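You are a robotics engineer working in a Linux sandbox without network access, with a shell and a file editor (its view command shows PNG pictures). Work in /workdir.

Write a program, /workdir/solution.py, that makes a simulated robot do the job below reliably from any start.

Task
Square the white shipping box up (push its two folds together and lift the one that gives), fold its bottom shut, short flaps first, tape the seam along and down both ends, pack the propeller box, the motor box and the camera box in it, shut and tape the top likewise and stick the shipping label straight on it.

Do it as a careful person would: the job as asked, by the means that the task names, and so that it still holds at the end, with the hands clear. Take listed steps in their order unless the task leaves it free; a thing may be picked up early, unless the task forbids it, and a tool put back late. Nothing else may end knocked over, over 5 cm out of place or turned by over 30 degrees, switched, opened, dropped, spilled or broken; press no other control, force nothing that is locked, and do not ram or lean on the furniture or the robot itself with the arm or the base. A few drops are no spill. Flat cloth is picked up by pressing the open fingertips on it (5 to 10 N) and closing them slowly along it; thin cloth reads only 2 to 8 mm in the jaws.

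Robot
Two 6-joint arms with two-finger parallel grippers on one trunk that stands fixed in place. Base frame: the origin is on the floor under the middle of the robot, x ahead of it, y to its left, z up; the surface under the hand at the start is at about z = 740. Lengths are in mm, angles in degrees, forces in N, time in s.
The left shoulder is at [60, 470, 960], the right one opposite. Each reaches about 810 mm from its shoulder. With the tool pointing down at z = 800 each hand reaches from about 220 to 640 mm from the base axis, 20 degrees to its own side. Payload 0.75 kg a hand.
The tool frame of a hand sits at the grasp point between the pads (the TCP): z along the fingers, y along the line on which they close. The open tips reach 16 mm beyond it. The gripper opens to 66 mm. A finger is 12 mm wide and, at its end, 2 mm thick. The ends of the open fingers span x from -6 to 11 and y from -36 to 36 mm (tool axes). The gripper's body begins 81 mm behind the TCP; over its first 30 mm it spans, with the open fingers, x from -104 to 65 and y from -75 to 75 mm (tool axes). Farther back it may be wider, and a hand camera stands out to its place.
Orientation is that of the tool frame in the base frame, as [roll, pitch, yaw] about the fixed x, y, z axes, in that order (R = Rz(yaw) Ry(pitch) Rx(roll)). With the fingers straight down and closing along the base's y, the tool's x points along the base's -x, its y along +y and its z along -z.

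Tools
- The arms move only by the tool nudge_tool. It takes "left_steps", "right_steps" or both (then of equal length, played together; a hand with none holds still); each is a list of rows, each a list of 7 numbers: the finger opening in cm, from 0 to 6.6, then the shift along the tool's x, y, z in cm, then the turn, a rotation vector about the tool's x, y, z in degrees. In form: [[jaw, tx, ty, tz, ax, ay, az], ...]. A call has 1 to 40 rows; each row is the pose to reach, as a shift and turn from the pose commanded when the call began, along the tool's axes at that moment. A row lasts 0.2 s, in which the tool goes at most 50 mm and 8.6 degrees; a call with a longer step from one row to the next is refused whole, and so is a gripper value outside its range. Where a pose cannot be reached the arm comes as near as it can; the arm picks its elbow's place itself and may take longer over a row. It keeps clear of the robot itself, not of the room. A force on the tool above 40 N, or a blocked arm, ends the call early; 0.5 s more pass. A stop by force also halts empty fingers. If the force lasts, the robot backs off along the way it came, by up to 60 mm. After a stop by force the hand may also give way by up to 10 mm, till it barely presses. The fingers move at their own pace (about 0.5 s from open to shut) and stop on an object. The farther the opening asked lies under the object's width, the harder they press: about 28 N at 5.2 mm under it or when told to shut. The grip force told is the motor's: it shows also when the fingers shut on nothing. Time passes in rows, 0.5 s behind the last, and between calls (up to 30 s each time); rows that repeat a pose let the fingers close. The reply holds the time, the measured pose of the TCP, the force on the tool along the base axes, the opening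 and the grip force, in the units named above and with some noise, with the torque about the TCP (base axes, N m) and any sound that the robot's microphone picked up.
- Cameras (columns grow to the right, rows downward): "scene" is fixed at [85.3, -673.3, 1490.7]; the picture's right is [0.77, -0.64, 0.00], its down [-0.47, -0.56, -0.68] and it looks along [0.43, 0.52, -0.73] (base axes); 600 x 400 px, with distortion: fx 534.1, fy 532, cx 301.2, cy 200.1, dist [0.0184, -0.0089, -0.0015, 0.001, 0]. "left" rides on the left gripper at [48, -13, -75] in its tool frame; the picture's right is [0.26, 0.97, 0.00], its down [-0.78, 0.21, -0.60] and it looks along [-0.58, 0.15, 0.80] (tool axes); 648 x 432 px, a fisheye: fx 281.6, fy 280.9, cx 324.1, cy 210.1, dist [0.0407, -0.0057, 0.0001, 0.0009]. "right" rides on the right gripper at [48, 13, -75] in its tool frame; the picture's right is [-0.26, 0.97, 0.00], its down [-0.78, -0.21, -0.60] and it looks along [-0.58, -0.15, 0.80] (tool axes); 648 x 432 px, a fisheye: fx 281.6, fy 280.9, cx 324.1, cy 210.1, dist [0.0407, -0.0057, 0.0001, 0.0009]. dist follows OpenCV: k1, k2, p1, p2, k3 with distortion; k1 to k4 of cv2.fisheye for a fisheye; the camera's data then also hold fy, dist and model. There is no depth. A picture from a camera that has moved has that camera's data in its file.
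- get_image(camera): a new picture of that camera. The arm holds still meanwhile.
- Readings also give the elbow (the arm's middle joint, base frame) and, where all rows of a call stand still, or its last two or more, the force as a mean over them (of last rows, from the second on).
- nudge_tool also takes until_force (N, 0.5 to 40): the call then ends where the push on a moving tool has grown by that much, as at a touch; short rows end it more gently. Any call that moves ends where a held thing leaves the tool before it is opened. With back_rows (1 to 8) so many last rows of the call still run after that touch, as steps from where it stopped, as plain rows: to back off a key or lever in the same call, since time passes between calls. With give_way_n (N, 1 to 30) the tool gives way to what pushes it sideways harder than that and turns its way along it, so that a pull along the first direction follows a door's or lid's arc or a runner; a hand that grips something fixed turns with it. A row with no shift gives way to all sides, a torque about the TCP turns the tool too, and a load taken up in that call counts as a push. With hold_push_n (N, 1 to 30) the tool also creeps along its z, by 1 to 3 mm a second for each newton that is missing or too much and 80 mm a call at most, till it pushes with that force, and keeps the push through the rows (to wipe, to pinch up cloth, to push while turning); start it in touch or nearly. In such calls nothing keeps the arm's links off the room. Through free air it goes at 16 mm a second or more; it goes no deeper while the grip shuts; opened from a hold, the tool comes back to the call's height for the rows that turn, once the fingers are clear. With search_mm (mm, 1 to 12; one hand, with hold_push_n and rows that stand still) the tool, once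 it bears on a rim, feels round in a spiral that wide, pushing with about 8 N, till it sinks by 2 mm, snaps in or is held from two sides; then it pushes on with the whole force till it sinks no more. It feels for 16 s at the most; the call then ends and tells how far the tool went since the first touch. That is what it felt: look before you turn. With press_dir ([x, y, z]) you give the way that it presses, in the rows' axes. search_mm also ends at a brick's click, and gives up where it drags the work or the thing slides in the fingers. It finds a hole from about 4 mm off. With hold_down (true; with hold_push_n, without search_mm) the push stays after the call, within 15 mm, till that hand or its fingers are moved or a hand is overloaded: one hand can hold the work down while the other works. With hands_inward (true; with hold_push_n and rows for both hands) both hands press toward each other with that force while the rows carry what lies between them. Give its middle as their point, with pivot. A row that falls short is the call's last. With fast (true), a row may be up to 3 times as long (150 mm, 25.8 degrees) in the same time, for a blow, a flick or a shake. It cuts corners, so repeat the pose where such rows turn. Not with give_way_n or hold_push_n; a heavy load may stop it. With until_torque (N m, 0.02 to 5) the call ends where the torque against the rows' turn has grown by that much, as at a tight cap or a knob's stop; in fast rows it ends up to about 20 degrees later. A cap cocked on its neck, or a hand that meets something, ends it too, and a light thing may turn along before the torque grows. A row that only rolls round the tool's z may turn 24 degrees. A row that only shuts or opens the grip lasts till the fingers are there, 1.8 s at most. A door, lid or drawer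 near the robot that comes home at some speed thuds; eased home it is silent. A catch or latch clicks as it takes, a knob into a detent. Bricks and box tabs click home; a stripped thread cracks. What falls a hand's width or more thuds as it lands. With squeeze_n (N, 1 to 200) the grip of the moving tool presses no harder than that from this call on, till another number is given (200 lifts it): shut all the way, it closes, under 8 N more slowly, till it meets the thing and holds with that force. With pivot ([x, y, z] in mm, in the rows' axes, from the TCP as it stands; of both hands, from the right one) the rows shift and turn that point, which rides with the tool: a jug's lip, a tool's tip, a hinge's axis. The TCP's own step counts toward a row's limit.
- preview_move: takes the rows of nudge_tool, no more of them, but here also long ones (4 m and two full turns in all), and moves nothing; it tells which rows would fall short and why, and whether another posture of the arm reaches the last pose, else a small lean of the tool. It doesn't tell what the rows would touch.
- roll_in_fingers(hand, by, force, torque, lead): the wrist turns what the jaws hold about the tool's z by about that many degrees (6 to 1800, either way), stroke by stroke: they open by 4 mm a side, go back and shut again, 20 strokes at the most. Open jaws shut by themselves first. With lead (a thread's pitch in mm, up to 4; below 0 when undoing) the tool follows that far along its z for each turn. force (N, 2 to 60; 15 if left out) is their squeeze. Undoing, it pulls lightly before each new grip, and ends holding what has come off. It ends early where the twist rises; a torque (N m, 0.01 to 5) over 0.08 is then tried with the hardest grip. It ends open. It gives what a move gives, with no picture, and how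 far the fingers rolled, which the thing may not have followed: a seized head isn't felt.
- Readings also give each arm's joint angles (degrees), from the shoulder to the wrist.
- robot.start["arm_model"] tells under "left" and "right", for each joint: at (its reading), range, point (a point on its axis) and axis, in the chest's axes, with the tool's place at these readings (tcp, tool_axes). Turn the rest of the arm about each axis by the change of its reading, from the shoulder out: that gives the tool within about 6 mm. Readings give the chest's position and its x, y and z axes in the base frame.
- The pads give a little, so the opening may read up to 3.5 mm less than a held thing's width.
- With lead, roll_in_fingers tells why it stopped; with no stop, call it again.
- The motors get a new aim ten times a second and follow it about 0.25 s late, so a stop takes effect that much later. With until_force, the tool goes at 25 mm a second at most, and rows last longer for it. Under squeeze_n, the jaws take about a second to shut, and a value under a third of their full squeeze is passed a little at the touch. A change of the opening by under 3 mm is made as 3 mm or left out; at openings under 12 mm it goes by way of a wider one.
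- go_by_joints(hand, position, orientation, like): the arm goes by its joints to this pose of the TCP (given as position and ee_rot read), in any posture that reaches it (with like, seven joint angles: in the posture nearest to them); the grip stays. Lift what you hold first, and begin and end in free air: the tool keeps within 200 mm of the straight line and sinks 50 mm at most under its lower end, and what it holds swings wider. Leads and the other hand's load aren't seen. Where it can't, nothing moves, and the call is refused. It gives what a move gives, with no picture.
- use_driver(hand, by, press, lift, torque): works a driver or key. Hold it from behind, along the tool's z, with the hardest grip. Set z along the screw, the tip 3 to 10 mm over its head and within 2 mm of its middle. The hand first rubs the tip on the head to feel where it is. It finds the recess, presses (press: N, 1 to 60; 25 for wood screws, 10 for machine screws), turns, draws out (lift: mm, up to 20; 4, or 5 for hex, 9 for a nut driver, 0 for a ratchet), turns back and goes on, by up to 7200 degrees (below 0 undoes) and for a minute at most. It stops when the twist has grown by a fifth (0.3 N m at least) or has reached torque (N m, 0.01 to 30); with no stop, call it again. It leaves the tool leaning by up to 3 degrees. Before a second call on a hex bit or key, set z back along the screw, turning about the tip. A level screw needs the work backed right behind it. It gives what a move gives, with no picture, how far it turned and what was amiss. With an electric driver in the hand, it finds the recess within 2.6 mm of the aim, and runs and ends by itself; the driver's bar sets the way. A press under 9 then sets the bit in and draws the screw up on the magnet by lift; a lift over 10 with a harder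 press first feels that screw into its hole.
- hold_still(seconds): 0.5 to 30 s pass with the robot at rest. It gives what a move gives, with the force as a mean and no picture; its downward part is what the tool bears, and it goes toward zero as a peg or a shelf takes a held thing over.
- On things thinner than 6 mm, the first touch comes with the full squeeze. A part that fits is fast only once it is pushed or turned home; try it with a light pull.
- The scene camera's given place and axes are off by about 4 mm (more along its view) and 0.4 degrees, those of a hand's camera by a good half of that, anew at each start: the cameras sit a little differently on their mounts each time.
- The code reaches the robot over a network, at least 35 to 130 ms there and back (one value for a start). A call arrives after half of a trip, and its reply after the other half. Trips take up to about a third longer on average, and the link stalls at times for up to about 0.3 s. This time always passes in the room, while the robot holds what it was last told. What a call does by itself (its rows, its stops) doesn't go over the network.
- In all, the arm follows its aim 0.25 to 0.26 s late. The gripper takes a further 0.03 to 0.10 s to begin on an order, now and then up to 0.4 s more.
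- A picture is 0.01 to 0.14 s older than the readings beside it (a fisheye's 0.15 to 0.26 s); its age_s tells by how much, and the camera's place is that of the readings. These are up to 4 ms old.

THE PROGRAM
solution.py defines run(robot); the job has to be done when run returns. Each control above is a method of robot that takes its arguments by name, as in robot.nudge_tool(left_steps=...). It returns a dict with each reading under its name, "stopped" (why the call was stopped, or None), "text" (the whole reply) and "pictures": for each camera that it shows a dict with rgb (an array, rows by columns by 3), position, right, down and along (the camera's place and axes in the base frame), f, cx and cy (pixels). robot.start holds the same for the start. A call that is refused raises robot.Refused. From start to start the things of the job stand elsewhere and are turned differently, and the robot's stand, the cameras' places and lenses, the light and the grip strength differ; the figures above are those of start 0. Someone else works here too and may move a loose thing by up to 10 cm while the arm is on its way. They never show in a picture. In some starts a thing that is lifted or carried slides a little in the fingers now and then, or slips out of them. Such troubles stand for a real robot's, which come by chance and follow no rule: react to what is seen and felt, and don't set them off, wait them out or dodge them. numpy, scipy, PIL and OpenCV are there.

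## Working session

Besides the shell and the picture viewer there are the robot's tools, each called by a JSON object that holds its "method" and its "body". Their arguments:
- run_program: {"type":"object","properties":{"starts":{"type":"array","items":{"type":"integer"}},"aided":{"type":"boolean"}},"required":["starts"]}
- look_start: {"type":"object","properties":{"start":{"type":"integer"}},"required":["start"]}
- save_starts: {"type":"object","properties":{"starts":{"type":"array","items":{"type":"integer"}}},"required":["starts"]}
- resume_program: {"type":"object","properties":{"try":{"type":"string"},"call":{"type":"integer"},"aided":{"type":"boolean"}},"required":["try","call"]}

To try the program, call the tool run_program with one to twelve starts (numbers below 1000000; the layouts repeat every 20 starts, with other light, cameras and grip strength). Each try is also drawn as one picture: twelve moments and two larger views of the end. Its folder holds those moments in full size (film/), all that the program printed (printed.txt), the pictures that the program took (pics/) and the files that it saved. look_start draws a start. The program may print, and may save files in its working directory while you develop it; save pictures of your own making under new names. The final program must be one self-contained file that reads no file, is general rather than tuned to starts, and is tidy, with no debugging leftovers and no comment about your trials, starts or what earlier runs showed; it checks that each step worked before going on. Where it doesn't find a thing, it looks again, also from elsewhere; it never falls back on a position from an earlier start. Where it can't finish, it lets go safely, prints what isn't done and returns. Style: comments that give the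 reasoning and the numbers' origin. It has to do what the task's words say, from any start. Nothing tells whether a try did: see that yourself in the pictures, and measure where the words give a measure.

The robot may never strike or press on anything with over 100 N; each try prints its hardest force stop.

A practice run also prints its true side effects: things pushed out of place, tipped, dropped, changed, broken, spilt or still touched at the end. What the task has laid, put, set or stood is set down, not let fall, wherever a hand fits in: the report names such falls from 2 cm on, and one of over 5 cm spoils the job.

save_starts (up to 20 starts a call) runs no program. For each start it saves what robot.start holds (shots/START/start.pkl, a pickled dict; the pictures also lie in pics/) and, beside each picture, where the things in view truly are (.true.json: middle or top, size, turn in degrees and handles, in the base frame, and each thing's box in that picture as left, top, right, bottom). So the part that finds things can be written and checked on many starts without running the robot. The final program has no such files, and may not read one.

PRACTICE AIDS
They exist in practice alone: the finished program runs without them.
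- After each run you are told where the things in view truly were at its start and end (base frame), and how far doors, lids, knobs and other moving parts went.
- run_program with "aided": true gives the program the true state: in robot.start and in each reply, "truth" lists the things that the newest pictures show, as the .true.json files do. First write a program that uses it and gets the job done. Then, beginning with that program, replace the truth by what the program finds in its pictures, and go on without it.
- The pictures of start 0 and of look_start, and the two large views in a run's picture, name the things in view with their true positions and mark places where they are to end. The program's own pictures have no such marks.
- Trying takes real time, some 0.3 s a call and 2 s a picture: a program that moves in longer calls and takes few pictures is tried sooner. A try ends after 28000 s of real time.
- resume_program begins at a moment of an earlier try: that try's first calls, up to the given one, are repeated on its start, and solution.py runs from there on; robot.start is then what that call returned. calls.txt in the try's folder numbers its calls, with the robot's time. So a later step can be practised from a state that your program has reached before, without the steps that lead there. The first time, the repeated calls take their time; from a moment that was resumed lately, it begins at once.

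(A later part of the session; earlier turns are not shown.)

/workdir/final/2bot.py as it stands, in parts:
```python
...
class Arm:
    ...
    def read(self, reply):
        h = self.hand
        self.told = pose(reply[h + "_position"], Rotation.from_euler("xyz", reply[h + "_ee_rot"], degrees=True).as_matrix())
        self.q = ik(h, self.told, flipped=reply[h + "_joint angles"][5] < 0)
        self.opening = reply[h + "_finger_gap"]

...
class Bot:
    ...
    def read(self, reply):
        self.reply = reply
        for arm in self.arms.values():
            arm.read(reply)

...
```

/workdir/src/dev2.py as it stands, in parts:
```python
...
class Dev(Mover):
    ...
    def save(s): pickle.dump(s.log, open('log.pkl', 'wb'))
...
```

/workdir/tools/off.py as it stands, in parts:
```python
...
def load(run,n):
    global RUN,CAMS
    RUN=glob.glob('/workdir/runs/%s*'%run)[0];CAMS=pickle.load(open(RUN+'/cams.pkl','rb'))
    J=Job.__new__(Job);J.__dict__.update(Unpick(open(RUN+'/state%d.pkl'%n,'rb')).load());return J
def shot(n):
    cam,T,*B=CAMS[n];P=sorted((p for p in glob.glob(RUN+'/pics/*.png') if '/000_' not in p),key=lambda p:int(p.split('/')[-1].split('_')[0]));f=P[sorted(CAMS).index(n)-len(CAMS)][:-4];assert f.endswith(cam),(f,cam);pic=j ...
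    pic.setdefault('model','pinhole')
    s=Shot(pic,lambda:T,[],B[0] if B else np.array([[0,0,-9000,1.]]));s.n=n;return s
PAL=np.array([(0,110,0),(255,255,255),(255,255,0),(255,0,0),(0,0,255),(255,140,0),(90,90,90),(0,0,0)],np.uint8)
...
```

```bash
cd /workdir && cat final/3plan.py final/5things.py
```

```text
# ---------------------------------------------------------------------------------------------------------------
# Keeping clear. Things are blocks, the arms and what they hold are balls (x, y, z, radius).


def block(centre, size, R=None):
    return pose(centre, R), np.asarray(size, float) / 2


def moved(T, balls):
    return np.column_stack([apply(T, balls[:, :3]), balls[:, 3]])


def fill(blocks):
    """Balls that fill the blocks."""
    balls = []
    for T, half in blocks:
        r = half.min()
        spots = [np.linspace(r - h, h - r, int(np.ceil((h - r) / max(r, 19))) + 1) for h in half]
        balls += [[*apply(T, p), 1.15 * r] for p in itertools.product(*spots)]
    return np.array(balls)


class Space:
    def __init__(self, blocks):
        back = np.array([inv(T)[:3] for T, _ in blocks])
        self.axes, self.origins = back[:, :, :3].reshape(-1, 3), back[:, :, 3].reshape(-1, 1)
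        self.halves = np.array([half for _, half in blocks]).reshape(-1, 1)

    def gap(self, balls):
        """Least distance of the balls from the blocks; below zero where they overlap."""
        out = (np.abs(self.axes @ balls[:, :3].T + self.origins) - self.halves).reshape(-1, 3, len(balls))
        distance = np.sqrt((np.maximum(out, 0) ** 2).sum(axis=1)) + np.minimum(out.max(axis=1), 0)
        return (distance - balls[:, 3]).min()


# The robot's plate, which overhangs the table, and the mast on it; and the feet of the arms.
BODY = Space([block([-115, 0, 783], [600, 1400, 100]), block([-260, 0, 1300], [150, 200, 1000])])
FEET = Space([block(SHOULDER[h] - 50 * Z, [150, 150, 200]) for h in HANDS])
# In tool axes: the jaws' rail, their motor, the camera, the counterweight on the other side, the wrist; one finger.
HAND_BALLS = np.array([(0, y, -89, 24) for y in range(-56, 57, 28)] + [
    (-13, 0, -122, 35), (55, 13, -82, 18), (55, -13, -82, 18), (-50, 0, -120, 25), (-97, -22, -118, 30),
    (-97, 22, -118, 30), (-5, 0, -165, 38), (0, 0, -205, 38)], float)
FINGER_BALLS = np.array([(3, 2, 11, 5), (2, 5, -2, 9), (1, 9, -22, 16), (0, 13, -48, 25)], float)
LINK_RADIUS, LINK_BALLS, REACH = 36.0, 11, 603.0


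def arm_balls(hand, q, opening, load=None):
    """Balls on upper arm and forearm, then on the hand's body, then on the fingers and on the load (in tool axes)."""
    T, points, _ = chain(hand, q)
    along = np.linspace(0, 1, 7)[:, None]
    links = np.vstack([points[1] + along[2:] * (points[2] - points[1]), points[2] + along[1:] * (points[3] - points[2])])
    finger = FINGER_BALLS + [0, opening / 2, 0, 0]
    local = np.vstack([HAND_BALLS, finger, finger * [1, -1, 1, 1]] + ([] if load is None else [load]))
    return np.vstack([np.column_stack([links, np.full(LINK_BALLS, LINK_RADIUS)]), moved(T, local)])


def true_balls(arm, q, opening, load=None):
    return moved(arm.foot(), arm_balls(arm.hand, q + arm.errors.value[:6], opening, load))


def apart(ours, theirs):
    return (np.linalg.norm(ours[:, None, :3] - theirs[:, :3], axis=2) - ours[:, 3:] - theirs[:, 3]).min()


def body_gap(arm, q, opening, balls):
    """The robot keeps clear of its body by its readings, so that has to hold both as read and in truth."""
    true = min(BODY.gap(balls), FEET.gap(balls[LINK_BALLS:]))
    return min(true, BODY.gap(arm_balls(arm.hand, q, opening))) if true < 50 else true


class Cramped(Exception):
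    """A rehearsed action has too little room."""


class Rehearsal:
    """Takes the same orders as the real bot but moves nothing: it finds the least room (mm) that an action would have."""

    def __init__(self, arms, space, need):
        self.arms, self.space, self.need, self.room = arms, space, need, np.inf
        self.jaw, self.load = {h: OPEN for h in HANDS}, {h: None for h in HANDS}
        self.at, self.q, self.balls, self.swept = {}, {}, {}, []

    def limit(self, room):
        self.room = min(self.room, room)
        if self.room <= self.need:
            raise Cramped

    def travel(self, **poses):
        for h, T in poses.items():
            arm = self.arms[h]
            q = arm.joints_at(T)
            stretch = REACH - np.linalg.norm(T[:3, 3] - HAND * T[:3, 2] - SHOULDER[h])
            # A degree of a joint's range counts as 3 mm; the elbow's lower end is taken care of by the stretch.
            self.limit(min(stretch, 3 * (Q_MAX - q).min(), 3 * np.delete(q - Q_MIN, 2).min()))
            balls = true_balls(arm, q, self.jaw[h], self.load[h])
            body = balls[:LINK_BALLS + len(HAND_BALLS)]
            # The balls stand out beyond the parts by some 5 mm, and fingers and load may well touch the table.
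            self.limit(5 + min(self.space.gap(balls), body_gap(arm, q, self.jaw[h], balls), (body[:, 2] - body[:, 3]).min() - TABLE + 10))
            self.at[h], self.q[h], self.balls[h] = T, q, balls
            self.swept.append(balls)
        if len(self.balls) == 2:
            self.limit(10 + apart(*self.balls.values()))

    def arrive(self, thing, **poses):
        self.travel(**poses)

    def move(self, step=None, turn=None, push=None, wait=None, **poses):
        paths = as_lists(poses)
        if self.at.keys() >= paths.keys():
            paths = subdivide(self.at, paths, 50, 25)
        count = len(next(iter(paths.values())))
        for k in range(count):
            now, before = {h: path[k] for h, path in paths.items()}, dict(self.q)
            if k == count - 1 or any(h not in self.at or max(np.array(gap(self.at[h], T)) / [25, 15]) > 1 for h, T in now.items()):
                self.travel(**now)
                # A wrist that whirls round passes its singularity or the end of its range.
                self.limit(min(90 - np.abs(self.q[h] - before.get(h, self.q[h])).max() for h in now))

    def jaws(self, **openings):
        self.jaw.update(openings)

    grip = jaws

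    def hold(self, hand, thing, grasp):
        grasp = inv(thing.in_hand) if thing.holder else grasp
        self.load[hand] = moved(inv(grasp), thing.own_balls)
        return grasp

    def release(self, hand):
        self.load[hand] = None

    def sweep(self, balls):
        """Takes in the room that the moving box needs. Flat, it passes under the robot's plate."""
        self.limit(min(self.space.gap(balls), BODY.gap(np.vstack([balls[balls[:, 2] > TABLE + 25], [500, 0, 0, 0]]))))
        self.swept.append(balls + [0, 0, 0, 8])

    def settle(self, *hands, tolerance=None):
        pass


class Mover(Bot):
    """Adds free travel that keeps clear of the things, of the robot's body and of the other arm."""

    def __init__(self, robot):
        super().__init__(robot)
        self.things, self.fixed = [], []
        self.chance = np.random.default_rng(0)

    def space(self, without=(), also=()):
        things = [thing for thing in self.things if thing not in without and not thing.holder]
        return Space(self.fixed + [b for thing in [*things, *also] for b in thing.blocks()])

    def load(self, hand):
        held = self.arms[hand].held
        return moved(held.in_hand, held.own_balls) if held else None

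    def balls(self, hand):
        arm = self.arms[hand]
        return true_balls(arm, arm.q, arm.opening, self.load(hand))

    def release(self, hand):
        self.arms[hand].held.set_free()

    def sweep(self, balls):
        """Only a rehearsal needs to know."""

    def rehearse(self, space, need, action, *arguments):
        """Rehearses an action, and breaks off where it has no more room than `need`."""
        rehearsal = Rehearsal(self.arms, space, need)
        try:
            action(rehearsal, *arguments)
        except Cramped:
            pass
        return rehearsal

    def route(self, hand, goal, margin=22.0):
        """Waypoints in joint space. Near its ends a route need be no clearer than the ends are."""
        arm, space, load = self.arms[hand], self.space(), self.load(hand)
        start, opening, theirs = arm.q, max(arm.opening, arm.jaw), self.balls(other(hand))
        weights = vec(1, 1, 0.8, 0.35, 0.4, 0.25)

        def length(dq):
            return np.abs(dq * weights).sum(axis=-1)

        def gaps(q):
            balls = true_balls(arm, q, opening, load)
            return vec(space.gap(balls), (balls[:, 2] - balls[:, 3]).min() - TABLE, body_gap(arm, q, opening, balls), apart(balls, theirs) - 12)

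        ends = [(q, gaps(q) - 1.5) for q in (start, goal)]

        def free(a, b):
            n = int(length(b - a) / 2) + 1
            for k in sorted(range(1, n + 1), key=lambda k: k * 0.618 % 1):
                q = a + (b - a) * k / n
                if (gaps(q) < np.minimum(margin, np.min([there + 1.2 * length(q - end) for end, there in ends], axis=0))).any():
                    return False
            return True

        if free(start, goal):
            return [start, goal]
        # Two trees grow toward each other from both ends (RRT-Connect); then the path is cut short.
        low = np.maximum(np.minimum(start, goal) - vec(30, 45, 45, 40, 40, 25), Q_MIN)
        high = np.minimum(np.maximum(start, goal) + vec(30, 15, 45, 40, 40, 25), Q_MAX)
        trees = [[[start]], [[goal]]]
        for count in range(3000):
            grow, meet = trees[count % 2], trees[1 - count % 2]
            sample = self.chance.uniform(low, high)
            near = grow[length(np.array([branch[-1] for branch in grow]) - sample).argmin()]
            new = near[-1] + min(1, self.chance.uniform(3, 40) / length(near[-1] - sample)) * (sample - near[-1])
            if not free(near[-1], new):
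                continue
            grow.append(near + [new])
            mate = meet[length(np.array([branch[-1] for branch in meet]) - new).argmin()]
            if free(new, mate[-1]):
                path = (grow[-1] + mate[::-1])[::-1 if count % 2 else 1]
                for _ in range(30):
                    i, j = sorted(self.chance.choice(len(path) - 1, 2, replace=False))
                    a, b = (path[k] + self.chance.uniform() * (path[k + 1] - path[k]) for k in (i, j))
                    if free(a, b):
                        path = path[:i + 1] + [a, b] + path[j + 1:]
                return path
        raise Hindered(f"no free way for the {hand} arm")

    def travel(self, **poses):
        """Takes the hands to these poses, first the one that the other would not stand in the way of."""
        goals = {h: self.arms[h].joints_at(T) for h, T in poses.items()}
        order = sorted(poses, key=lambda h: -apart(true_balls(self.arms[h], goals[h], OPEN, self.load(h)), self.balls(other(h))))
        for h in order:
            arm, path = self.arms[h], self.route(h, goals[h])
            fine = [a + (b - a) * s for a, b in zip(path, path[1:]) for s in np.linspace(0, 1, int(2 * np.abs(b - a).max()) + 2)[1:]]
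            step, turn = (25, 5) if arm.held else (40, 7.5)
            rows = [arm.q]
            for q, after in zip(fine, fine[1:]):
                far, turned = gap(fk(h, rows[-1]), fk(h, after))
                if far > step or turned > turn or np.abs(after - rows[-1]).max() > 9:
                    rows.append(q)
            arm.trim = np.zeros(6)
            self.follow({h: rows[1:] + [goals[h]]})


# ---------------------------------------------------------------------------------------------------------------
# The things of the job. Their sizes were measured in the pictures.


def cuboid(size, centre=(0, 0, 0)):
    return np.array(list(itertools.product((-0.5, 0.5), repeat=3))) * size + centre


class Thing:
    """A rigid thing, on the table (`where` holds x, y and its turn) or in a hand (`slip` is how it has slid there).

    `shapes` are its coloured solids, `own_blocks` the room that it takes, `levels` the heights and colours by which it is
    sought, within `region` and `turns`.
    """

    mass, middle, tip, width, shaded = 0.05, np.zeros(3), np.zeros(3), 0.0, False

    def __init__(self, name):
        self.name, self.holder, self.in_hand, self.met, self.packed = name, None, None, 0.0, False
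        # Jaws fix a thing along their own y; it slides across that and turns about it.
        self.where, self.slip = Unknown([60, 60, 30]), Unknown([6, 1.5, 6, 2, 8, 2])

    @property
    def unknowns(self):
        return [self.slip if self.holder else self.where]

    def frame(self):
        if self.holder:
            return self.holder.pose @ nudged(self.slip.value) @ self.in_hand
        x, y, turn = self.where.value[:3]
        return pose([x, y, self.height], rz(turn))

    def frames(self):
        return [self.frame()] * len(self.shapes)

    def solids(self):
        return [(apply(T, corners), colour) for T, (corners, colour) in zip(self.frames(), self.shapes)]

    def blocks(self):
        return [(self.frame() @ T, half) for T, half in self.own_blocks]

    def own_balls(self):
        return fill(self.own_blocks)

    def at(self, *where):
        """A copy that stands elsewhere, for planning."""
        twin = copy.copy(self)
        twin.holder, twin.where = None, Unknown(self.where.spread, [*where, *self.where.value[len(where):]])
        return twin

    def become(self, twin):
        self.where.expect(twin.where.value)

    def taken_by(self, arm, in_hand):
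        self.holder, self.in_hand, arm.held = arm, in_hand, self
        self.slip.expect(0)

    def set_free(self):
        T = self.frame()
        self.where.expect([*T[:2, 3], heading(T[:, 0])])
        self.holder.held = self.holder = None


class Ware(Thing):
    """One of the three small boxes.

    Its slot: x, y and turn in the shipping box, the roll that keeps the hand off the near flap, and how far from its
    middle it is held. The hand fits in only with its rail along the box, so the wares lie crosswise; and they keep to
    the middle, where the short flaps do not reach when they are creased.
    """

    region, turns = ((160, 700), (-250, 450)), np.arange(-90, 90, 5)

    def __init__(self, name, size, colour, slot):
        super().__init__(name)
        self.slot = slot
        self.size, self.width, self.height = vec(*size), size[1], TABLE + size[2] / 2
        self.shapes, self.own_blocks = [(cuboid(size), colour)], [block([0, 0, 0], size)]
        self.levels = [(TABLE + size[2] - 8, colour)]


class Gun(Thing):
    """The tape gun as it lies: x from the handle to the head, z across the roll. Its tip is the roller's axis."""

    mass, middle, tip, width = 0.45, vec(22, -3, 0), vec(137.5, -52, 0), 21.0
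    height, levels = TABLE + 29, [(TABLE + 50, ORANGE), (TABLE + 40, BLUE)]
    region, turns = ((250, 680), (-750, -300)), np.arange(-45, 61, 4)
    roll, hub = (np.array([rz(a) @ [r, 0, z] for a in range(0, 360, 10) for z in zs]) + [35, 7, 0] for r, zs in ((54, (-24, 24)), (35.6, (23.9, 24))))
    handle = np.vstack([cuboid(size, [-89, -17, 0]) for size in ([127, 21, 26], [123, 11, 36])])
    own_blocks = [block([35, 7, 0], [108, 56, 56], rz(a)) for a in (0, 60, 120)] + [
        block([-89, -17, 0], [127, 22, 36]), block([113, -35, 0], [85, 28, 56], rz(-35)), block([-25, 0, -26], [50, 50, 6])]

    @property
    def shapes(self):
        """From as near as the holding hand's camera is, the hub has a clearer outline than the roll."""
        return [(self.hub, BLUE) if self.holder else (self.roll, ORANGE), (self.handle, BLUE)]


class Label(Thing):
    """The label on its feeder: x points from its free end, which overhangs by 24 mm, to the end that sticks."""

    mass, height, levels = 0.0, TABLE + 75, [(TABLE + 75, WHITE)]
    region, turns = ((330, 750), (-80, 360)), np.arange(-60, 61, 4)
    shapes, own_blocks = [(cuboid([114, 76, 0.2]), WHITE)], [block([0, 0, 0], [114, 76, 4])]


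class Feeder(Thing):
    """It is placed by the label on it."""

    height, shapes, own_blocks = TABLE + 37.5, [], [block([26, 0, 0], [118, 120, 75])]


class Leaflet(Thing):
    """It stands like a roof, with the ridge along y."""

    height, levels = TABLE, [(TABLE + 5, WHITE), (TABLE + 60, WHITE)]
    region, turns = ((560, 920), (-420, 60)), np.arange(-30, 31, 3)
    shapes = [(np.array([[x, y, z] for y in (-210, 210) for x, z in ((-96.5, 0), (96.5, 0), (0, 265))]), WHITE)]
    own_blocks = [block([side * 43.5, 0, 131], [10, 420, 282], ry(-side * 20)) for side in (1, -1)]


LONG, SHORT, CARD, FLAP = 220.0, 150.0, 3.5, 75.0    # inside
LONG_HINGE, SHORT_HINGE = 50.5, 46.5                 # from the walls' middle: the short flaps fold under the long ones
HINGES = (SHORT_HINGE, SHORT_HINGE, LONG_HINGE, LONG_HINGE)


class Box(Thing):
    """The shipping box. Its y runs along the long walls, its z along the tube, toward the flaps that are worked on.

    `where` also holds the corner angle (0 flat, 90 square), `flaps` the angles (0 upright, 90 shut) of those flaps at
    +y, -y, +x and -x. It lies on the long wall at -x, stands on its open top flaps, or stands on its shut bottom.
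    """

    region = (200, 600), (-330, 100)
    shapes = [(part, WHITE) for length, hinge in zip((SHORT, SHORT, LONG, LONG), HINGES) for part in (
        cuboid([CARD, length, 2 * hinge], [CARD / 2, 0, 0]), *[cuboid([CARD, length - 6, FLAP], [0, 0, FLAP / 2])] * 2)]

    def __init__(self):
        super().__init__("shipping box")
        self.where, self.flaps = Unknown([60, 60, 30, 10], [0, 0, 0, 2]), Unknown([3] * 4)
        self.stance = "lying"

    @property
    def unknowns(self):
        return [self.where] if self.stance == "lying" else [self.where, self.flaps]

    @property
    def height(self):
        return TABLE + {"lying": CARD, "on flaps": LONG_HINGE + FLAP, "on bottom": LONG_HINGE + CARD / 2}[self.stance]

    @property
    def turns(self):
        return np.arange(-45, 46 if self.stance == "lying" else 135, 3)

    @property
    def shaded(self):
        return self.stance != "lying"

    @property
    def levels(self):
        return [(self.height + dz, WHITE) for dz in ((3 + SHORT / 2 * sin(self.corner - 2),) if self.stance == "lying" else (-40, 40))]

    @property
    def corner(self):
        return self.where.value[3]

    def ground(self):
        """On the table, under the middle of the tube or, while it lies, of the wall that it lies on."""
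        x, y, turn = self.where.value[:3]
        return pose([x, y, TABLE], rz(turn))

    def frame(self):
        T = shifted(self.ground(), (self.height - TABLE) * Z)
        return T @ pose(R=ry(-90)) @ pose(rz(self.corner) @ (-SHORT / 2 * Y)) if self.stance == "lying" else T

    def rim(self):
        """Level with the hinges of the long flaps; shut, these lie with half their thickness above it."""
        return self.frame() @ pose(LONG_HINGE * Z)

    def frames(self):
        middle, across = self.frame(), rz(self.corner) @ -Y
        walls = [pose(LONG / 2 * Y, rz(self.corner)), pose(-LONG / 2 * Y, rz(self.corner + 180)),
                 pose(SHORT / 2 * across), pose(-SHORT / 2 * across, rz(180))]
        below = rx(180) @ ry(-90 * (self.stance == "on bottom"))
        return [middle @ wall @ part for wall, hinge, angle in zip(walls, HINGES, self.flaps.value) for part in (
            np.eye(4), pose([CARD / 2, 0, hinge], ry(-angle)), pose([CARD / 2, 0, -hinge], below))]

    def blocks(self):
        return [(T @ pose(corners.mean(axis=0)), np.ptp(corners, axis=0) / 2) for T, (corners, _) in zip(self.frames(), self.shapes)]

    def balls(self):
        return np.vstack([moved(T, balls) for T, balls in zip(self.frames(), PANEL_BALLS)])

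    def inner_points(self):
        """Points on the walls, well inside their edges."""
        spots = np.array([(CARD / 2, y, z) for y in np.linspace(-1, 1, 9) for z in np.linspace(-42, 42, 5)])
        return np.vstack([apply(T, spots * [1, length / 2 - 6, 1]) for T, length in zip(self.frames()[::3], (SHORT, SHORT, LONG, LONG))])

    def floor_points(self):
        """Points inside the upright box, level with the tops of the wares."""
        return apply(self.ground(), [(x, y, 36) for x in range(-70, 71, 7) for y in range(-105, 106, 7)])

    def tape_track(self):
        """Points that the tape has to cover on the seam and on each end, with the normals there."""
        rim = self.rim()
        seam = apply(rim, [(x, y, CARD) for x in (-9, 9) for y in range(-104, 105, 8)]), rim[:3, 2]
        return [seam] + [(apply(rim, [(x, side * (LONG / 2 + CARD), z) for x in (-9, 9) for z in range(-40, -9, 5)]), side * rim[:3, 1]) for side in (1, -1)]

    def footing(self):
        """The corners on which it rests."""
        if self.stance == "lying":
            return apply(self.ground(), cuboid([2 * LONG_HINGE, LONG + SHORT, 0], [0, -SHORT / 2, 0]))
        return np.vstack([apply(T, [[0, -LONG / 2, 0], [0, LONG / 2, 0]]) for T in self.frames()[6::3]])

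    def at(self, *where, corner=None, stance=None, flaps=None):
        twin = super().at(*where)
        twin.where.expect([*twin.where.value[:3], twin.corner if corner is None else corner])
        twin.stance = stance or self.stance
        twin.flaps = Unknown(self.flaps.spread, self.flaps.value if flaps is None else flaps)
        return twin

    def become(self, twin):
        super().become(twin)
        self.stance = twin.stance
        self.flaps.expect(twin.flaps.value)


PANEL_BALLS = [fill([block(corners.mean(axis=0), np.ptp(corners, axis=0))]) for corners, _ in Box.shapes]
```

```bash
cd /workdir && cat final/4see.py; cat tools/off.py; cat tools/feas.py
```

```text
# ---------------------------------------------------------------------------------------------------------------
# Seeing. Things are convex solids of known size and colour. Their outlines are matched to the edges in the
# pictures, and one least-squares fit places the things and the cameras (and so corrects the arms' readings).

MAT, WHITE, YELLOW, RED, BLUE, ORANGE, OTHER, UNSEEN = range(8)


def project(cam, pose_cam, pts):
    """Pixels of base-frame points; NaN for those that the lens does not show."""
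    p = apply(inv(pose_cam), np.atleast_2d(pts))
    k = cam["dist"]
    if cam["model"] == "fisheye":
        r = np.maximum(np.hypot(p[:, 0], p[:, 1]), 1e-9)
        t = np.arctan2(r, p[:, 2])
        t2 = t * t
        s = t * (1 + t2 * (k[0] + t2 * (k[1] + t2 * (k[2] + t2 * k[3])))) / r
        x, y = p[:, 0] * s, p[:, 1] * s
    else:
        z = np.maximum(p[:, 2], 1.0)
        a, b = np.clip(p[:, 0] / z, -1.5, 1.5), np.clip(p[:, 1] / z, -1.5, 1.5)
        r2 = a * a + b * b
        s = 1 + r2 * (k[0] + r2 * (k[1] + r2 * k[4]))
        x = a * s + 2 * k[2] * a * b + k[3] * (r2 + 2 * a * a)
        y = b * s + k[2] * (r2 + 2 * b * b) + 2 * k[3] * a * b
    return np.column_stack([cam["f"] * x + cam["cx"], cam["fy"] * y + cam["cy"]])


def rays(cam, pose_cam, px):
    px = np.asarray(px, float).reshape(-1, 1, 2)
    K = np.array([[cam["f"], 0, cam["cx"]], [0, cam["fy"], cam["cy"]], [0, 0, 1]])
    undistort = cv2.fisheye.undistortPoints if cam["model"] == "fisheye" else cv2.undistortPoints
    n = undistort(px, K, np.asarray(cam["dist"], float)).reshape(-1, 2)
    d = np.column_stack([n, np.ones(len(n))])
    return d / np.linalg.norm(d, axis=1, keepdims=True) @ pose_cam[:3, :3].T


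def told_pose(cam):
    R = np.column_stack([cam["right"], cam["down"], cam["along"]])
    u, _, vt = np.linalg.svd(R)
    return pose(cam["position"], u @ vt)


def colours(rgb):
    """Colour class of each pixel. Logarithms of channel ratios do not change with brightness."""
    level = np.log(cv2.GaussianBlur(rgb, (0, 0), 0.8).astype(np.float32) + 4)
    green = level[..., 1]
    r, b = level[..., 0] - green, level[..., 2] - green
    mat = (r + b < -0.25) & (r + b > -0.7) & (np.abs(r - b + 0.13) < 0.33)
    lit = green > 3.5
    shade = np.median(green[mat & lit]) if (mat & lit).sum() > 3000 else 4.7
    kinds = {MAT: mat & lit,
             WHITE: (np.abs(r + b) < 0.2) & (np.abs(r - b) < 0.33) & (green > shade - 0.1),
             YELLOW: (b < -0.5) & (r < -0.27 * b) & (r > -0.2),
             ORANGE: (b < -0.47) & (r > -0.27 * b) & (r < -0.9 * b),
             RED: (r > 0.35) & (b > -0.4 * r) & (b < 0.3),
             BLUE: (b - r > 0.6) & (b > 0.22)}
    return np.select(list(kinds.values()), list(kinds), OTHER).astype(np.uint8)


class Shot:
    """A picture, and the camera's pose as a function of the unknowns. `balls` cover the robot."""

    def __init__(self, picture, carrier, unknowns, balls):
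        self.lens, self.rgb, self.carrier = picture, picture["rgb"], carrier
        self.play = Unknown([0.7] * 3 + [0.12] * 3)
        self.unknowns = [*unknowns, self.play]
        height, width = self.rgb.shape[:2]
        coarse = np.mgrid[2:height:4, 2:width:4][::-1].transpose(1, 2, 0)
        T = self.frames()[0]
        sight = rays(picture, T, coarse)
        balls = balls[np.linalg.norm(balls[:, :3] - T[:3, 3], axis=1) > balls[:, 3] + 12]
        to_ball = balls[:, :3] - T[:3, 3]
        distance = np.linalg.norm(to_ball, axis=1)
        cover = np.cos(np.arcsin(balls[:, 3] / distance) + np.radians(1.5))
        hidden = (sight @ (to_ball.T / distance) > cover).any(axis=1)
        # The fisheyes are black beyond some 63 degrees from their axis.
        hidden |= sight @ T[:3, 2] < np.cos(np.radians(61))
        self.kind = colours(self.rgb)
        self.kind[cv2.resize(hidden.reshape(coarse.shape[:2]).astype(np.uint8), (width, height), interpolation=cv2.INTER_NEAREST) > 0] = UNSEEN

    def frames(self):
        return [self.carrier() @ nudged(self.play.value)]

    def pixels(self, points):
        return project(self.lens, self.frames()[0], points)

    def kind_at(self, px):
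        px = np.clip(px, -9, 9999).astype(np.float32)
        return cv2.remap(self.kind, px[..., 0], px[..., 1], cv2.INTER_NEAREST, borderValue=UNSEEN)


def outline(corners, eye):
    """The silhouette of a convex solid: its corners from the eye, and outward normals of the planes through its sides."""
    sight = corners - eye
    middle = sight.mean(axis=0)
    flat = sight @ axes_zx(middle, [0.3, 0.9, 0.1])
    flat = 1000 * flat[:, :2] / np.maximum(flat[:, 2:], 5)
    ring = sight[cv2.convexHull(flat.astype(np.float32), returnPoints=False).ravel()]
    normals = np.cross(ring, np.roll(ring, -1, axis=0))
    normals /= np.maximum(np.linalg.norm(normals, axis=1, keepdims=True), 1e-9)
    return ring, normals * -np.sign(normals @ middle)[:, None]


def within(normals, sight):
    return (sight @ normals.T < 0).all(axis=1)


def border(inside, outside):
    """Where along lines of half-pixel steps the one kind lies 2.5 to 4 pixels before and the other as far after."""
    return inside[:, :-16] & inside[:, 3:-13] & outside[:, 16:] & outside[:, 13:-3]


def edge_matches(shot, things, others, reach):
    """Samples the things' outlines and seeks each sample's edge up to `reach` pixels along its normal.

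    Gives per thing: the solid's number, the point, its normal, and how far out the edge was seen (pixels; NaN if not).
    """
    T, f = shot.frames()[0], shot.lens["f"]
    eye = T[:3, 3]
    cones = [(thing, k, colour, *outline(corners, eye)) for thing in [*things, *others] for k, (corners, colour) in enumerate(thing.solids())]
    found = {}
    for thing in things:
        parts = []
        for owner, k, colour, ring, normals in cones:
            if owner is thing:
                side = np.roll(ring, -1, axis=0) - ring
                ends = np.cumsum(np.linalg.norm(np.cross(ring, side), axis=1) / (ring ** 2).sum(axis=1) * f)
                along = np.interp(np.arange(2.0, ends[-1], 4.0), np.r_[0, ends], np.arange(len(ends) + 1))
                i = along.astype(int)
                parts.append(np.column_stack([ring[i] + (along - i)[:, None] * side[i], normals[i], np.tile([k, colour], (len(i), 1))]))
        sight, normal, (solid, colour) = (lambda a: (a[:, :3], a[:, 3:6], a[:, 6:].T.astype(int)))(np.vstack(parts))
        pixel = np.linalg.norm(sight, axis=1, keepdims=True) / f
        free = sight @ T[:3, 2] > 0.3 * f * pixel[:, 0]
        for out in (0.3, 4 + reach / 2):
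            for cone in cones:
                free &= ~within(cone[4], sight + out * pixel * normal)
        px = project(shot.lens, T, eye + sight)
        free &= shot.kind_at(px[None])[0] != UNSEEN if len(px) else free
        if free.sum() < 3:
            continue
        sight, normal, solid, colour, pixel, px = (a[free] for a in (sight, normal, solid, colour, pixel, px))
        across = project(shot.lens, T, eye + sight + pixel * normal) - px
        steps = np.arange(-reach - 4, reach + 4.1, 0.5)
        line = (px[:, None] + across[:, None] * steps[:, None]).astype(np.float32)
        kind = shot.kind_at(line)
        own = kind == colour[:, None]
        # White card in the shade has no colour of its own, but it still stands out against the mat.
        edge = border(own, ~own & (kind != UNSEEN)) | border(own | (kind == OTHER), kind == MAT) & (colour[:, None] == WHITE)
        rgb = cv2.remap(shot.rgb, line[..., 0], line[..., 1], cv2.INTER_LINEAR).astype(np.float32)
        change = np.linalg.norm(rgb[:, 10:-6] - rgb[:, 6:-10], axis=2)
        steps = steps[8:-8]
        score = change * edge * np.exp(-(steps / reach) ** 2)
        rows, j = np.arange(len(px)), np.clip(score.argmax(axis=1), 1, len(steps) - 2)
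        before, peak, after = (change[rows, j + d] for d in (-1, 0, 1))
        offset = steps[j] + 0.5 * np.clip(0.5 * (before - after) / np.minimum(before - 2 * peak + after, -1e-3), -1, 1)
        good = (score.max(axis=1) > 8) & (peak >= np.maximum(before, after) - 2)
        found[thing] = (solid, eye + sight, normal, np.where(good, offset, np.nan))
    return found


def twists(owner, columns, size):
    """How the owner's frames shift and turn (about the origin) with each of the free unknowns."""
    back = np.array([inv(T) for T in owner.frames()])
    out = np.zeros((len(back), 6, size))
    for unknown in owner.unknowns:
        for k, column in enumerate(columns.get(unknown, ())):
            unknown.value[k] += 1e-3
            D = (np.array(owner.frames()) @ back - np.eye(4)) / 1e-3
            unknown.value[k] -= 1e-3
            out[:, :, column] = np.column_stack([D[:, :3, 3], D[:, 2, 1], D[:, 0, 2], D[:, 1, 0]])
    return out


def adjust(matches, free, scatter):
    """One robust Gauss-Newton step on the `free` unknowns. `matches` holds what edge_matches gave for each shot."""
    ends = np.cumsum([len(u.value) for u in free])
    columns = {u: range(end - len(u.value), end) for u, end in zip(free, ends)}
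    moves = {thing: twists(thing, columns, ends[-1]) for thing in {t for found in matches.values() for t in found}}
    J, offsets = [np.zeros((0, ends[-1]))], [np.zeros(0)]
    for shot, found in matches.items():
        eye, camera = shot.frames()[0][:3, 3], twists(shot, columns, ends[-1])
        for thing, match in found.items():
            solid, point, normal, offset = (a[np.isfinite(match[3])] for a in match)
            slope = normal * shot.lens["f"] / np.linalg.norm(point - eye, axis=1, keepdims=True)
            J.append(np.einsum("ni,nik->nk", np.hstack([slope, np.cross(point, slope)]), (moves[thing] - camera)[solid]))
            offsets.append(offset)
    J, offsets = np.vstack(J), np.concatenate(offsets)
    firm = np.concatenate([u.spread for u in free]) ** -2.0
    pull = firm * np.concatenate([u.expected - u.value for u in free])
    step = np.zeros(ends[-1])
    for soft in scatter * vec(4, 2, 1.4, 1, 1):
        weight = 1 / (soft ** 2 + (offsets - J @ step) ** 2) / 3
        normal_matrix = J.T @ (weight[:, None] * J) + np.diag(firm)
        step = np.linalg.solve(normal_matrix, J.T @ (weight * offsets) + pull)
    doubt = np.sqrt(np.diag(np.linalg.inv(normal_matrix)))
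    for u in free:
        u.value += step[columns[u]]
        u.doubt = doubt[columns[u]]


# How far (pixels) the edges are sought in each round of a fit.
NEAR, WIDE = (14, 10, 7, 5, 3, 3), (28, 20, 14, 10, 7, 5, 3, 3)


def fit(shots, things, others=(), also=(), reaches=NEAR):
    """Fits the things (and the unknowns in `also`) to the shots; each then has the share of its outline that was met."""
    free = [u for thing in things for u in thing.unknowns] + [shot.play for shot in shots] + list(also)
    for reach in reaches:
        matches = {shot: edge_matches(shot, things, others, reach) for shot in shots}
        adjust(matches, free, max(0.5, reach / 7))
    for thing in things:
        offsets = np.concatenate([found[thing][3] for found in matches.values() if thing in found] + [np.full(10, np.nan)])
        thing.met = np.mean(np.abs(np.nan_to_num(offsets, nan=9)) < 1.5)


def seek(shots, thing, cell=4.0):
    """Puts the thing where its cross-sections have its colour in all shots and their surroundings have not."""
    turns = thing.turns
    thing.where.value[:3] = 0
    solids = thing.solids()
    rim = int(max(np.linalg.norm(corners[:, :2], axis=1).max() for corners, _ in solids) / cell) + 7
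    xs, ys = (np.arange(low - rim * cell, high + rim * cell, cell) for low, high in thing.region)
    scores = np.zeros((len(turns), len(xs), len(ys)), np.float32)
    for z, colour in thing.levels:
        grid = np.stack([*np.meshgrid(xs, ys, indexing="ij"), np.full(scores.shape[1:], z)], axis=2).reshape(-1, 3)
        votes, voters = np.full(scores.shape[1:], 0.1, np.float32), np.full(scores.shape[1:], 0.3, np.float32)
        for shot in shots:
            kind = shot.kind_at(shot.pixels(grid).reshape(len(xs), len(ys), 2))
            votes += (kind == colour) | (kind == OTHER) & thing.shaded
            voters += kind != UNSEEN
        section = []
        for corners in (corners for corners, c in solids if c == colour):
            height = corners[:, 2] - z
            section += [p for p, h in zip(corners, height) if abs(h) < 7]
            section += [a + (b - a) * ha / (ha - hb) for a, ha in zip(corners, height) for b, hb in zip(corners, height) if ha < 0 < hb]
        for k, turn in enumerate(turns):
            ring = cv2.convexHull(np.round(16 * ((np.array(section) @ rz(turn).T)[:, 1::-1] / cell + rim)).astype(np.int32))
            body = cv2.fillConvexPoly(np.zeros((2 * rim + 1,) * 2, np.uint8), ring, 1, shift=4)
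            around = cv2.dilate(body, np.ones((9, 9), np.uint8)) - body
            inner = body - cv2.erode(body, np.ones((13, 13), np.uint8))
            scores[k] += cv2.filter2D((votes / voters) ** 2, -1, inner / inner.sum() - around / around.sum())
    scores = scores[:, rim:-rim, rim:-rim] / len(thing.levels)
    k, i, j = np.unravel_index(scores.argmax(), scores.shape)
    thing.where.expect([xs[i + rim], ys[j + rim], turns[k], *thing.where.value[3:]])


def blobs(shot, thing):
    """Sight lines (camera axes) to patches on the mat that have the thing's colour and about its size."""
    (corners, colour), T = thing.shapes[0], shot.frames()[0]
    patch = cv2.morphologyEx((shot.kind == colour).astype(np.uint8), cv2.MORPH_CLOSE, np.ones((5, 5), np.uint8))
    found = []
    for contour in cv2.findContours(patch, cv2.RETR_EXTERNAL, cv2.CHAIN_APPROX_SIMPLE)[0]:
        moments = cv2.moments(cv2.convexHull(contour))
        if moments["m00"] < 100:
            continue
        px = vec(moments["m10"], moments["m01"]) / moments["m00"]
        sight = rays(shot.lens, T, px)[0]
        distance = (thing.height - T[2, 3]) / min(sight[2], -0.05)
        ring = contour[:, 0] - px
        around = shot.kind_at((px + ring * (1 + 5 / np.linalg.norm(ring + 1e-3, axis=1, keepdims=True)))[None])
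        area = moments["m00"] * (distance / shot.lens["f"]) ** 2 / np.prod(np.ptp(corners, axis=0)[:2])
        if np.mean(around == MAT) > 0.6 and 0.5 < area < 2.5 and distance < 1100:
            found.append((sight @ T[:3, :3], T[:3, 3] + distance * sight))
    return found


def rough_fit(shots, goods, unknowns):
    """A first correction of the readings, which may be 8 degrees off, from the middles of the coloured boxes."""
    seen = {(shot, thing): blobs(shot, thing) for shot in shots for thing in goods}
    for thing in goods:
        spots = np.array([spot[:2] for shot in shots for _, spot in seen[shot, thing]]).reshape(-1, 2)
        spots = spots[(np.abs(spots - [400, 150]) < [300, 350]).all(axis=1)]
        if len(spots):
            support = np.exp(-np.linalg.norm(spots[:, None] - spots, axis=2) ** 2 / 60 ** 2).sum(axis=1)
            thing.where.expect([*spots[support.argmax()], 0])
    for gate in (80, 50, 30, 20, 12):
        matches = {shot: {} for shot in shots}
        for (shot, thing), patches in seen.items():
            T, middle = shot.frames()[0], thing.frame()[:3, 3]
            axes = axes_zx(middle - T[:3, 3], T[:3, 0])
            for sight, _ in patches:
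                offset = shot.lens["f"] * (T[:3, :3] @ sight) @ axes[:, :2]
                if np.linalg.norm(offset) < gate:
                    matches[shot][thing] = (np.zeros(2, int), np.array([middle, middle]), axes[:, :2].T, offset)
        adjust(matches, [thing.where for thing in goods] + unknowns, gate / 10)


def share(shots, points, colour, outward=None):
    """The share of the points that have this colour, wherever the robot does not hide them.

    Points on a face with the normal `outward` count only in the shots that face it.
    """
    facing = [shot for shot in shots if outward is None or unit(shot.frames()[0][:3, 3] - points.mean(axis=0)) @ outward > 0.3]
    kinds = np.concatenate([shot.kind_at(shot.pixels(points)[None])[0] for shot in facing] + [[UNSEEN]])
    return (kinds == colour).sum() / max((kinds != UNSEEN).sum(), 1)
"""offline view of a run: J=load(run,state); shot(n); draw(shots,things)"""
import sys,pickle,glob,json,os
from PIL import Image,ImageDraw
for f in sorted(glob.glob('/workdir/final/[1-9]*.py')): exec(compile(open(f).read(),f,'exec'))
np.set_printoptions(suppress=True,linewidth=200,precision=1)
class Unpick(pickle.Unpickler):
    def persistent_load(s,k): return None if k=='robot' else globals()[k]
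def load(run,n):
    global RUN,CAMS
    RUN=glob.glob('/workdir/runs/%s*'%run)[0];CAMS=pickle.load(open(RUN+'/cams.pkl','rb'))
    J=Job.__new__(Job);J.__dict__.update(Unpick(open(RUN+'/state%d.pkl'%n,'rb')).load());return J
def shot(n):
    cam,T,*B=CAMS[n];P=sorted((p for p in glob.glob(RUN+'/pics/*.png') if '/000_' not in p),key=lambda p:int(p.split('/')[-1].split('_')[0]));f=P[sorted(CAMS).index(n)-len(CAMS)][:-4];assert f.endswith(cam),(f,cam);pic=json.load(open(f+'.json'));pic['rgb']=np.array(Image.open(f+'.png').convert('RGB'))
    pic.setdefault('model','pinhole')
    s=Shot(pic,lambda:T,[],B[0] if B else np.array([[0,0,-9000,1.]]));s.n=n;return s
PAL=np.array([(0,110,0),(255,255,255),(255,255,0),(255,0,0),(0,0,255),(255,140,0),(90,90,90),(0,0,0)],np.uint8)
def draw(shots,things,others=(),kinds=True,cols=None,reach=3,out='/workdir/v/m.png',crop=None):
    rows=[]
    for s in shots:
        im=s.rgb.copy();pts=[]
        for t,(solid,P,N,off) in edge_matches(s,things,others,reach).items():
            for p,o in zip(s.pixels(P),off):
                if np.isfinite(p).all(): cv2.circle(im,(int(round(p[0])),int(round(p[1]))),1,(0,255,255) if abs(o)<1.5 else (255,0,255),-1);pts.append(p)
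        ims=[im]+([PAL[s.kind]] if kinds else [])
        if crop and pts:
            c=np.clip(np.mean(pts,axis=0),crop/2,np.array(im.shape[1::-1])-crop/2).astype(int);ims=[i[c[1]-crop//2:c[1]+crop//2,c[0]-crop//2:c[0]+crop//2] for i in ims]
        else: ims=[np.pad(i,((0,432-i.shape[0]),(0,648-i.shape[1]),(0,0))) for i in ims]
        ims[0]=cv2.putText(np.ascontiguousarray(ims[0]),str(s.n),(3,14),0,0.5,(255,255,0));rows.append(np.hstack(ims))
    cols=cols or 1;rows+=[rows[0]*0]*(-len(rows)%cols)
    Image.fromarray(np.vstack([np.hstack(rows[k:k+cols]) for k in range(0,len(rows),cols)])).save(out)
import sys,pickle,time,glob,os
for f in sorted(glob.glob('/workdir/final/[1-9]*.py')): exec(compile(open(f).read(),f,'exec'))
np.set_printoptions(suppress=True,linewidth=200,precision=0)
L=pickle.load(open('/workdir/v/layouts.pkl','rb'))
class R0: start=pickle.load(open('/workdir/shots/10/start.pkl','rb'))
exec(open('/workdir/tools/why.py').read())
VERB=os.environ.get('V')
share=lambda shots,points,colour,outward=None: 0 if outward is None else 1
class Sim(Job):
    """ideal robot, no vision"""
    def __init__(p,k):
        super().__init__(R0);p.k=k;l=L[k];p.log=[]
        p.things=p.wares+[p.box,p.gun,p.label,p.feeder,p.leaflet]
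        for t in p.things: t.where.expect(l['label' if t is p.feeder else t.name])
        for h in HANDS: p.arms[h].errors.expect(l['err'][h]);p.arms[h].goal=p.arms[h].pose
        p.mat=l['mat'];p.fixed=[block([500, y, TABLE], [1000, 1000, 80]) for y in (p.mat[:, 0, 1].min() - 570, p.mat[:, 0, 1].max() + 570)]
    def take_over(p,*h): pass
    def survey(p): p.travel(**REST)
    def follow(p,rows,push=None,wait=1):
        for h,R in rows.items(): a=p.arms[h];a.q=R[-1];a.goal=a.pose;a.opening=max(a.jaw,a.held.width if a.held else 0)
    def settle(p,*a,**k): pass
    def grip(p,**o):
        p.jaws(**o)
        for h in o: p.arms[h].opening=o[h]
    def shoot(p,c): pass
    def look(p,thing,*g):
        if g: thing.become(g[0])
        p.views(thing)
    def arrive(p,thing,**poses): p.travel(**poses)
    def hold(p,hand,thing,grasp):
        if not thing.holder: thing.taken_by(p.arms[hand],inv(grasp));p.arms[hand].opening=thing.width
        return inv(thing.in_hand)
    def park(p,ware,swept,box):
        a=ware.where.value.copy();t=time.time();r=super().park(ware,swept,box)
        if r or time.time()-t>0.3:
            p.log.append(('park:' if r else 'NOPARK:')+ware.name[0])
            if VERB: print('   park',ware.name,r,a,ware.where.value,'%.0fs'%(time.time()-t))
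        return r
    def do(p,action,thing,*args,touching=()):
        b=p.best(-200,p.space([thing,*touching]),action,thing,*args)
        p.log.append('%s:%.0f'%(action.__name__[:5],min(b.room,99)) if b.room<FAIR or action in (slide,shove,carry) else '.')
        if VERB and (b.room<AMPLE or VERB=='2'): print('  ',why(p,[thing,*touching],action,thing,*args,*b.way),b.way,thing.where.value,*[a.where.value for a in args if isinstance(a,Box)])
        super().do(action,thing,*args,touching=touching)
    def note_if_packed(p,ware,shots): ware.packed=True;p.things.remove(ware);return True
    def recover(p): raise GiveUp('hindered')
if __name__=='__main__':
    for k in [int(a) for a in sys.argv[1:]] or L:
        p=Sim(k);t=time.time()
        try: p.survey();p.gun_home=p.gun.at();p.work()
        except GiveUp: pass
        print(k,'%.0fs'%(time.time()-t),' '.join(p.log),flush=True)
```

```bash
cd /workdir && ls runs | tail -8; grep -n "hold" runs/066*/out.txt | cut -c1-200; ls runs/066*/ | head -30
```

```text
059_start10
060_start10
061_start10
062_start10
063_start10
064_start10
065_start10
066_start10
4:   426 hold tape gun [ 407.6 -693.9  763.3] 18.9 met 0.52 | off [-3.4  1.1 -5.7] yaw 15.0 tilt 0 grasp moved [ 3.7 -0.2 -9.3] [-2.5 -3.6  0.8] gap 22.0
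7:   436 hold tape gun [ 273.6   19.2 1119.1] -32.8 met 0.59 | off [ 3.6 -5.8  0.1] yaw -32.0 tilt 94 grasp moved [ 0.5  0.4 -5.4] [-2.7  3.1  2.1] gap 21.6
17:   465 hold tape gun [ 241.5   45.3 1176. ] -40.1 met 0.21 | off [ 4.5 -5.7 -1. ] yaw -37.0 tilt 91 grasp moved [ 0.5  0.4 -5.4] [-2.7  3.1  2.1] gap 21.6
29:   493 hold tape gun [ 247.9   47.8 1174.6] -40.9 met 0.06 | off [ 3.9 -6.2  0.6] yaw -38.0 tilt 91 grasp moved [ 0.5  0.4 -5.4] [-2.7  3.1  2.1] gap 22.0
39:   525 hold tape gun [ 239.4   48.1 1176.6] -40.4 met 0.06 | off [ 3.4 -4.9  1.6] yaw -37.0 tilt 91 grasp moved [ 0.5  0.4 -5.4] [-2.7  3.1  2.1] gap 21.6
50:   553 hold tape gun [ 243.9   51.  1176.2] -39.9 met 0.03 | off [ 3.9 -5.   3.2] yaw -38.0 tilt 91 grasp moved [ 0.5  0.4 -5.4] [-2.7  3.1  2.1] gap 22.0
60:   583 hold tape gun [ 247.1   40.5 1181.4] -39.4 met 0.00 | off [ 1.1 -2.5  9.4] yaw -39.0 tilt 91 grasp moved [ 0.5  0.4 -5.4] [-2.7  3.1  2.1] gap 21.6
calls.txt
cams.pkl
film
film.png
out.txt
pics
printed.txt
solution.py
state413.pkl
```

```bash
cd /workdir && cat > /tmp/a.py <<'E'
exec(open('/workdir/tools/off.py').read())
J=load('066',413)
ss=[shot(n) for n in (426,436,465,493,553,583)]
rows=[np.hstack([s.rgb,PAL[s.kind]]) for s in ss]
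im=np.vstack([np.hstack(rows[k:k+2]) for k in (0,2,4)])
Image.fromarray(im).resize((1728,864)).save('/workdir/v/m.png')
E
python3 /tmp/a.py
```

```text
(no output)
```

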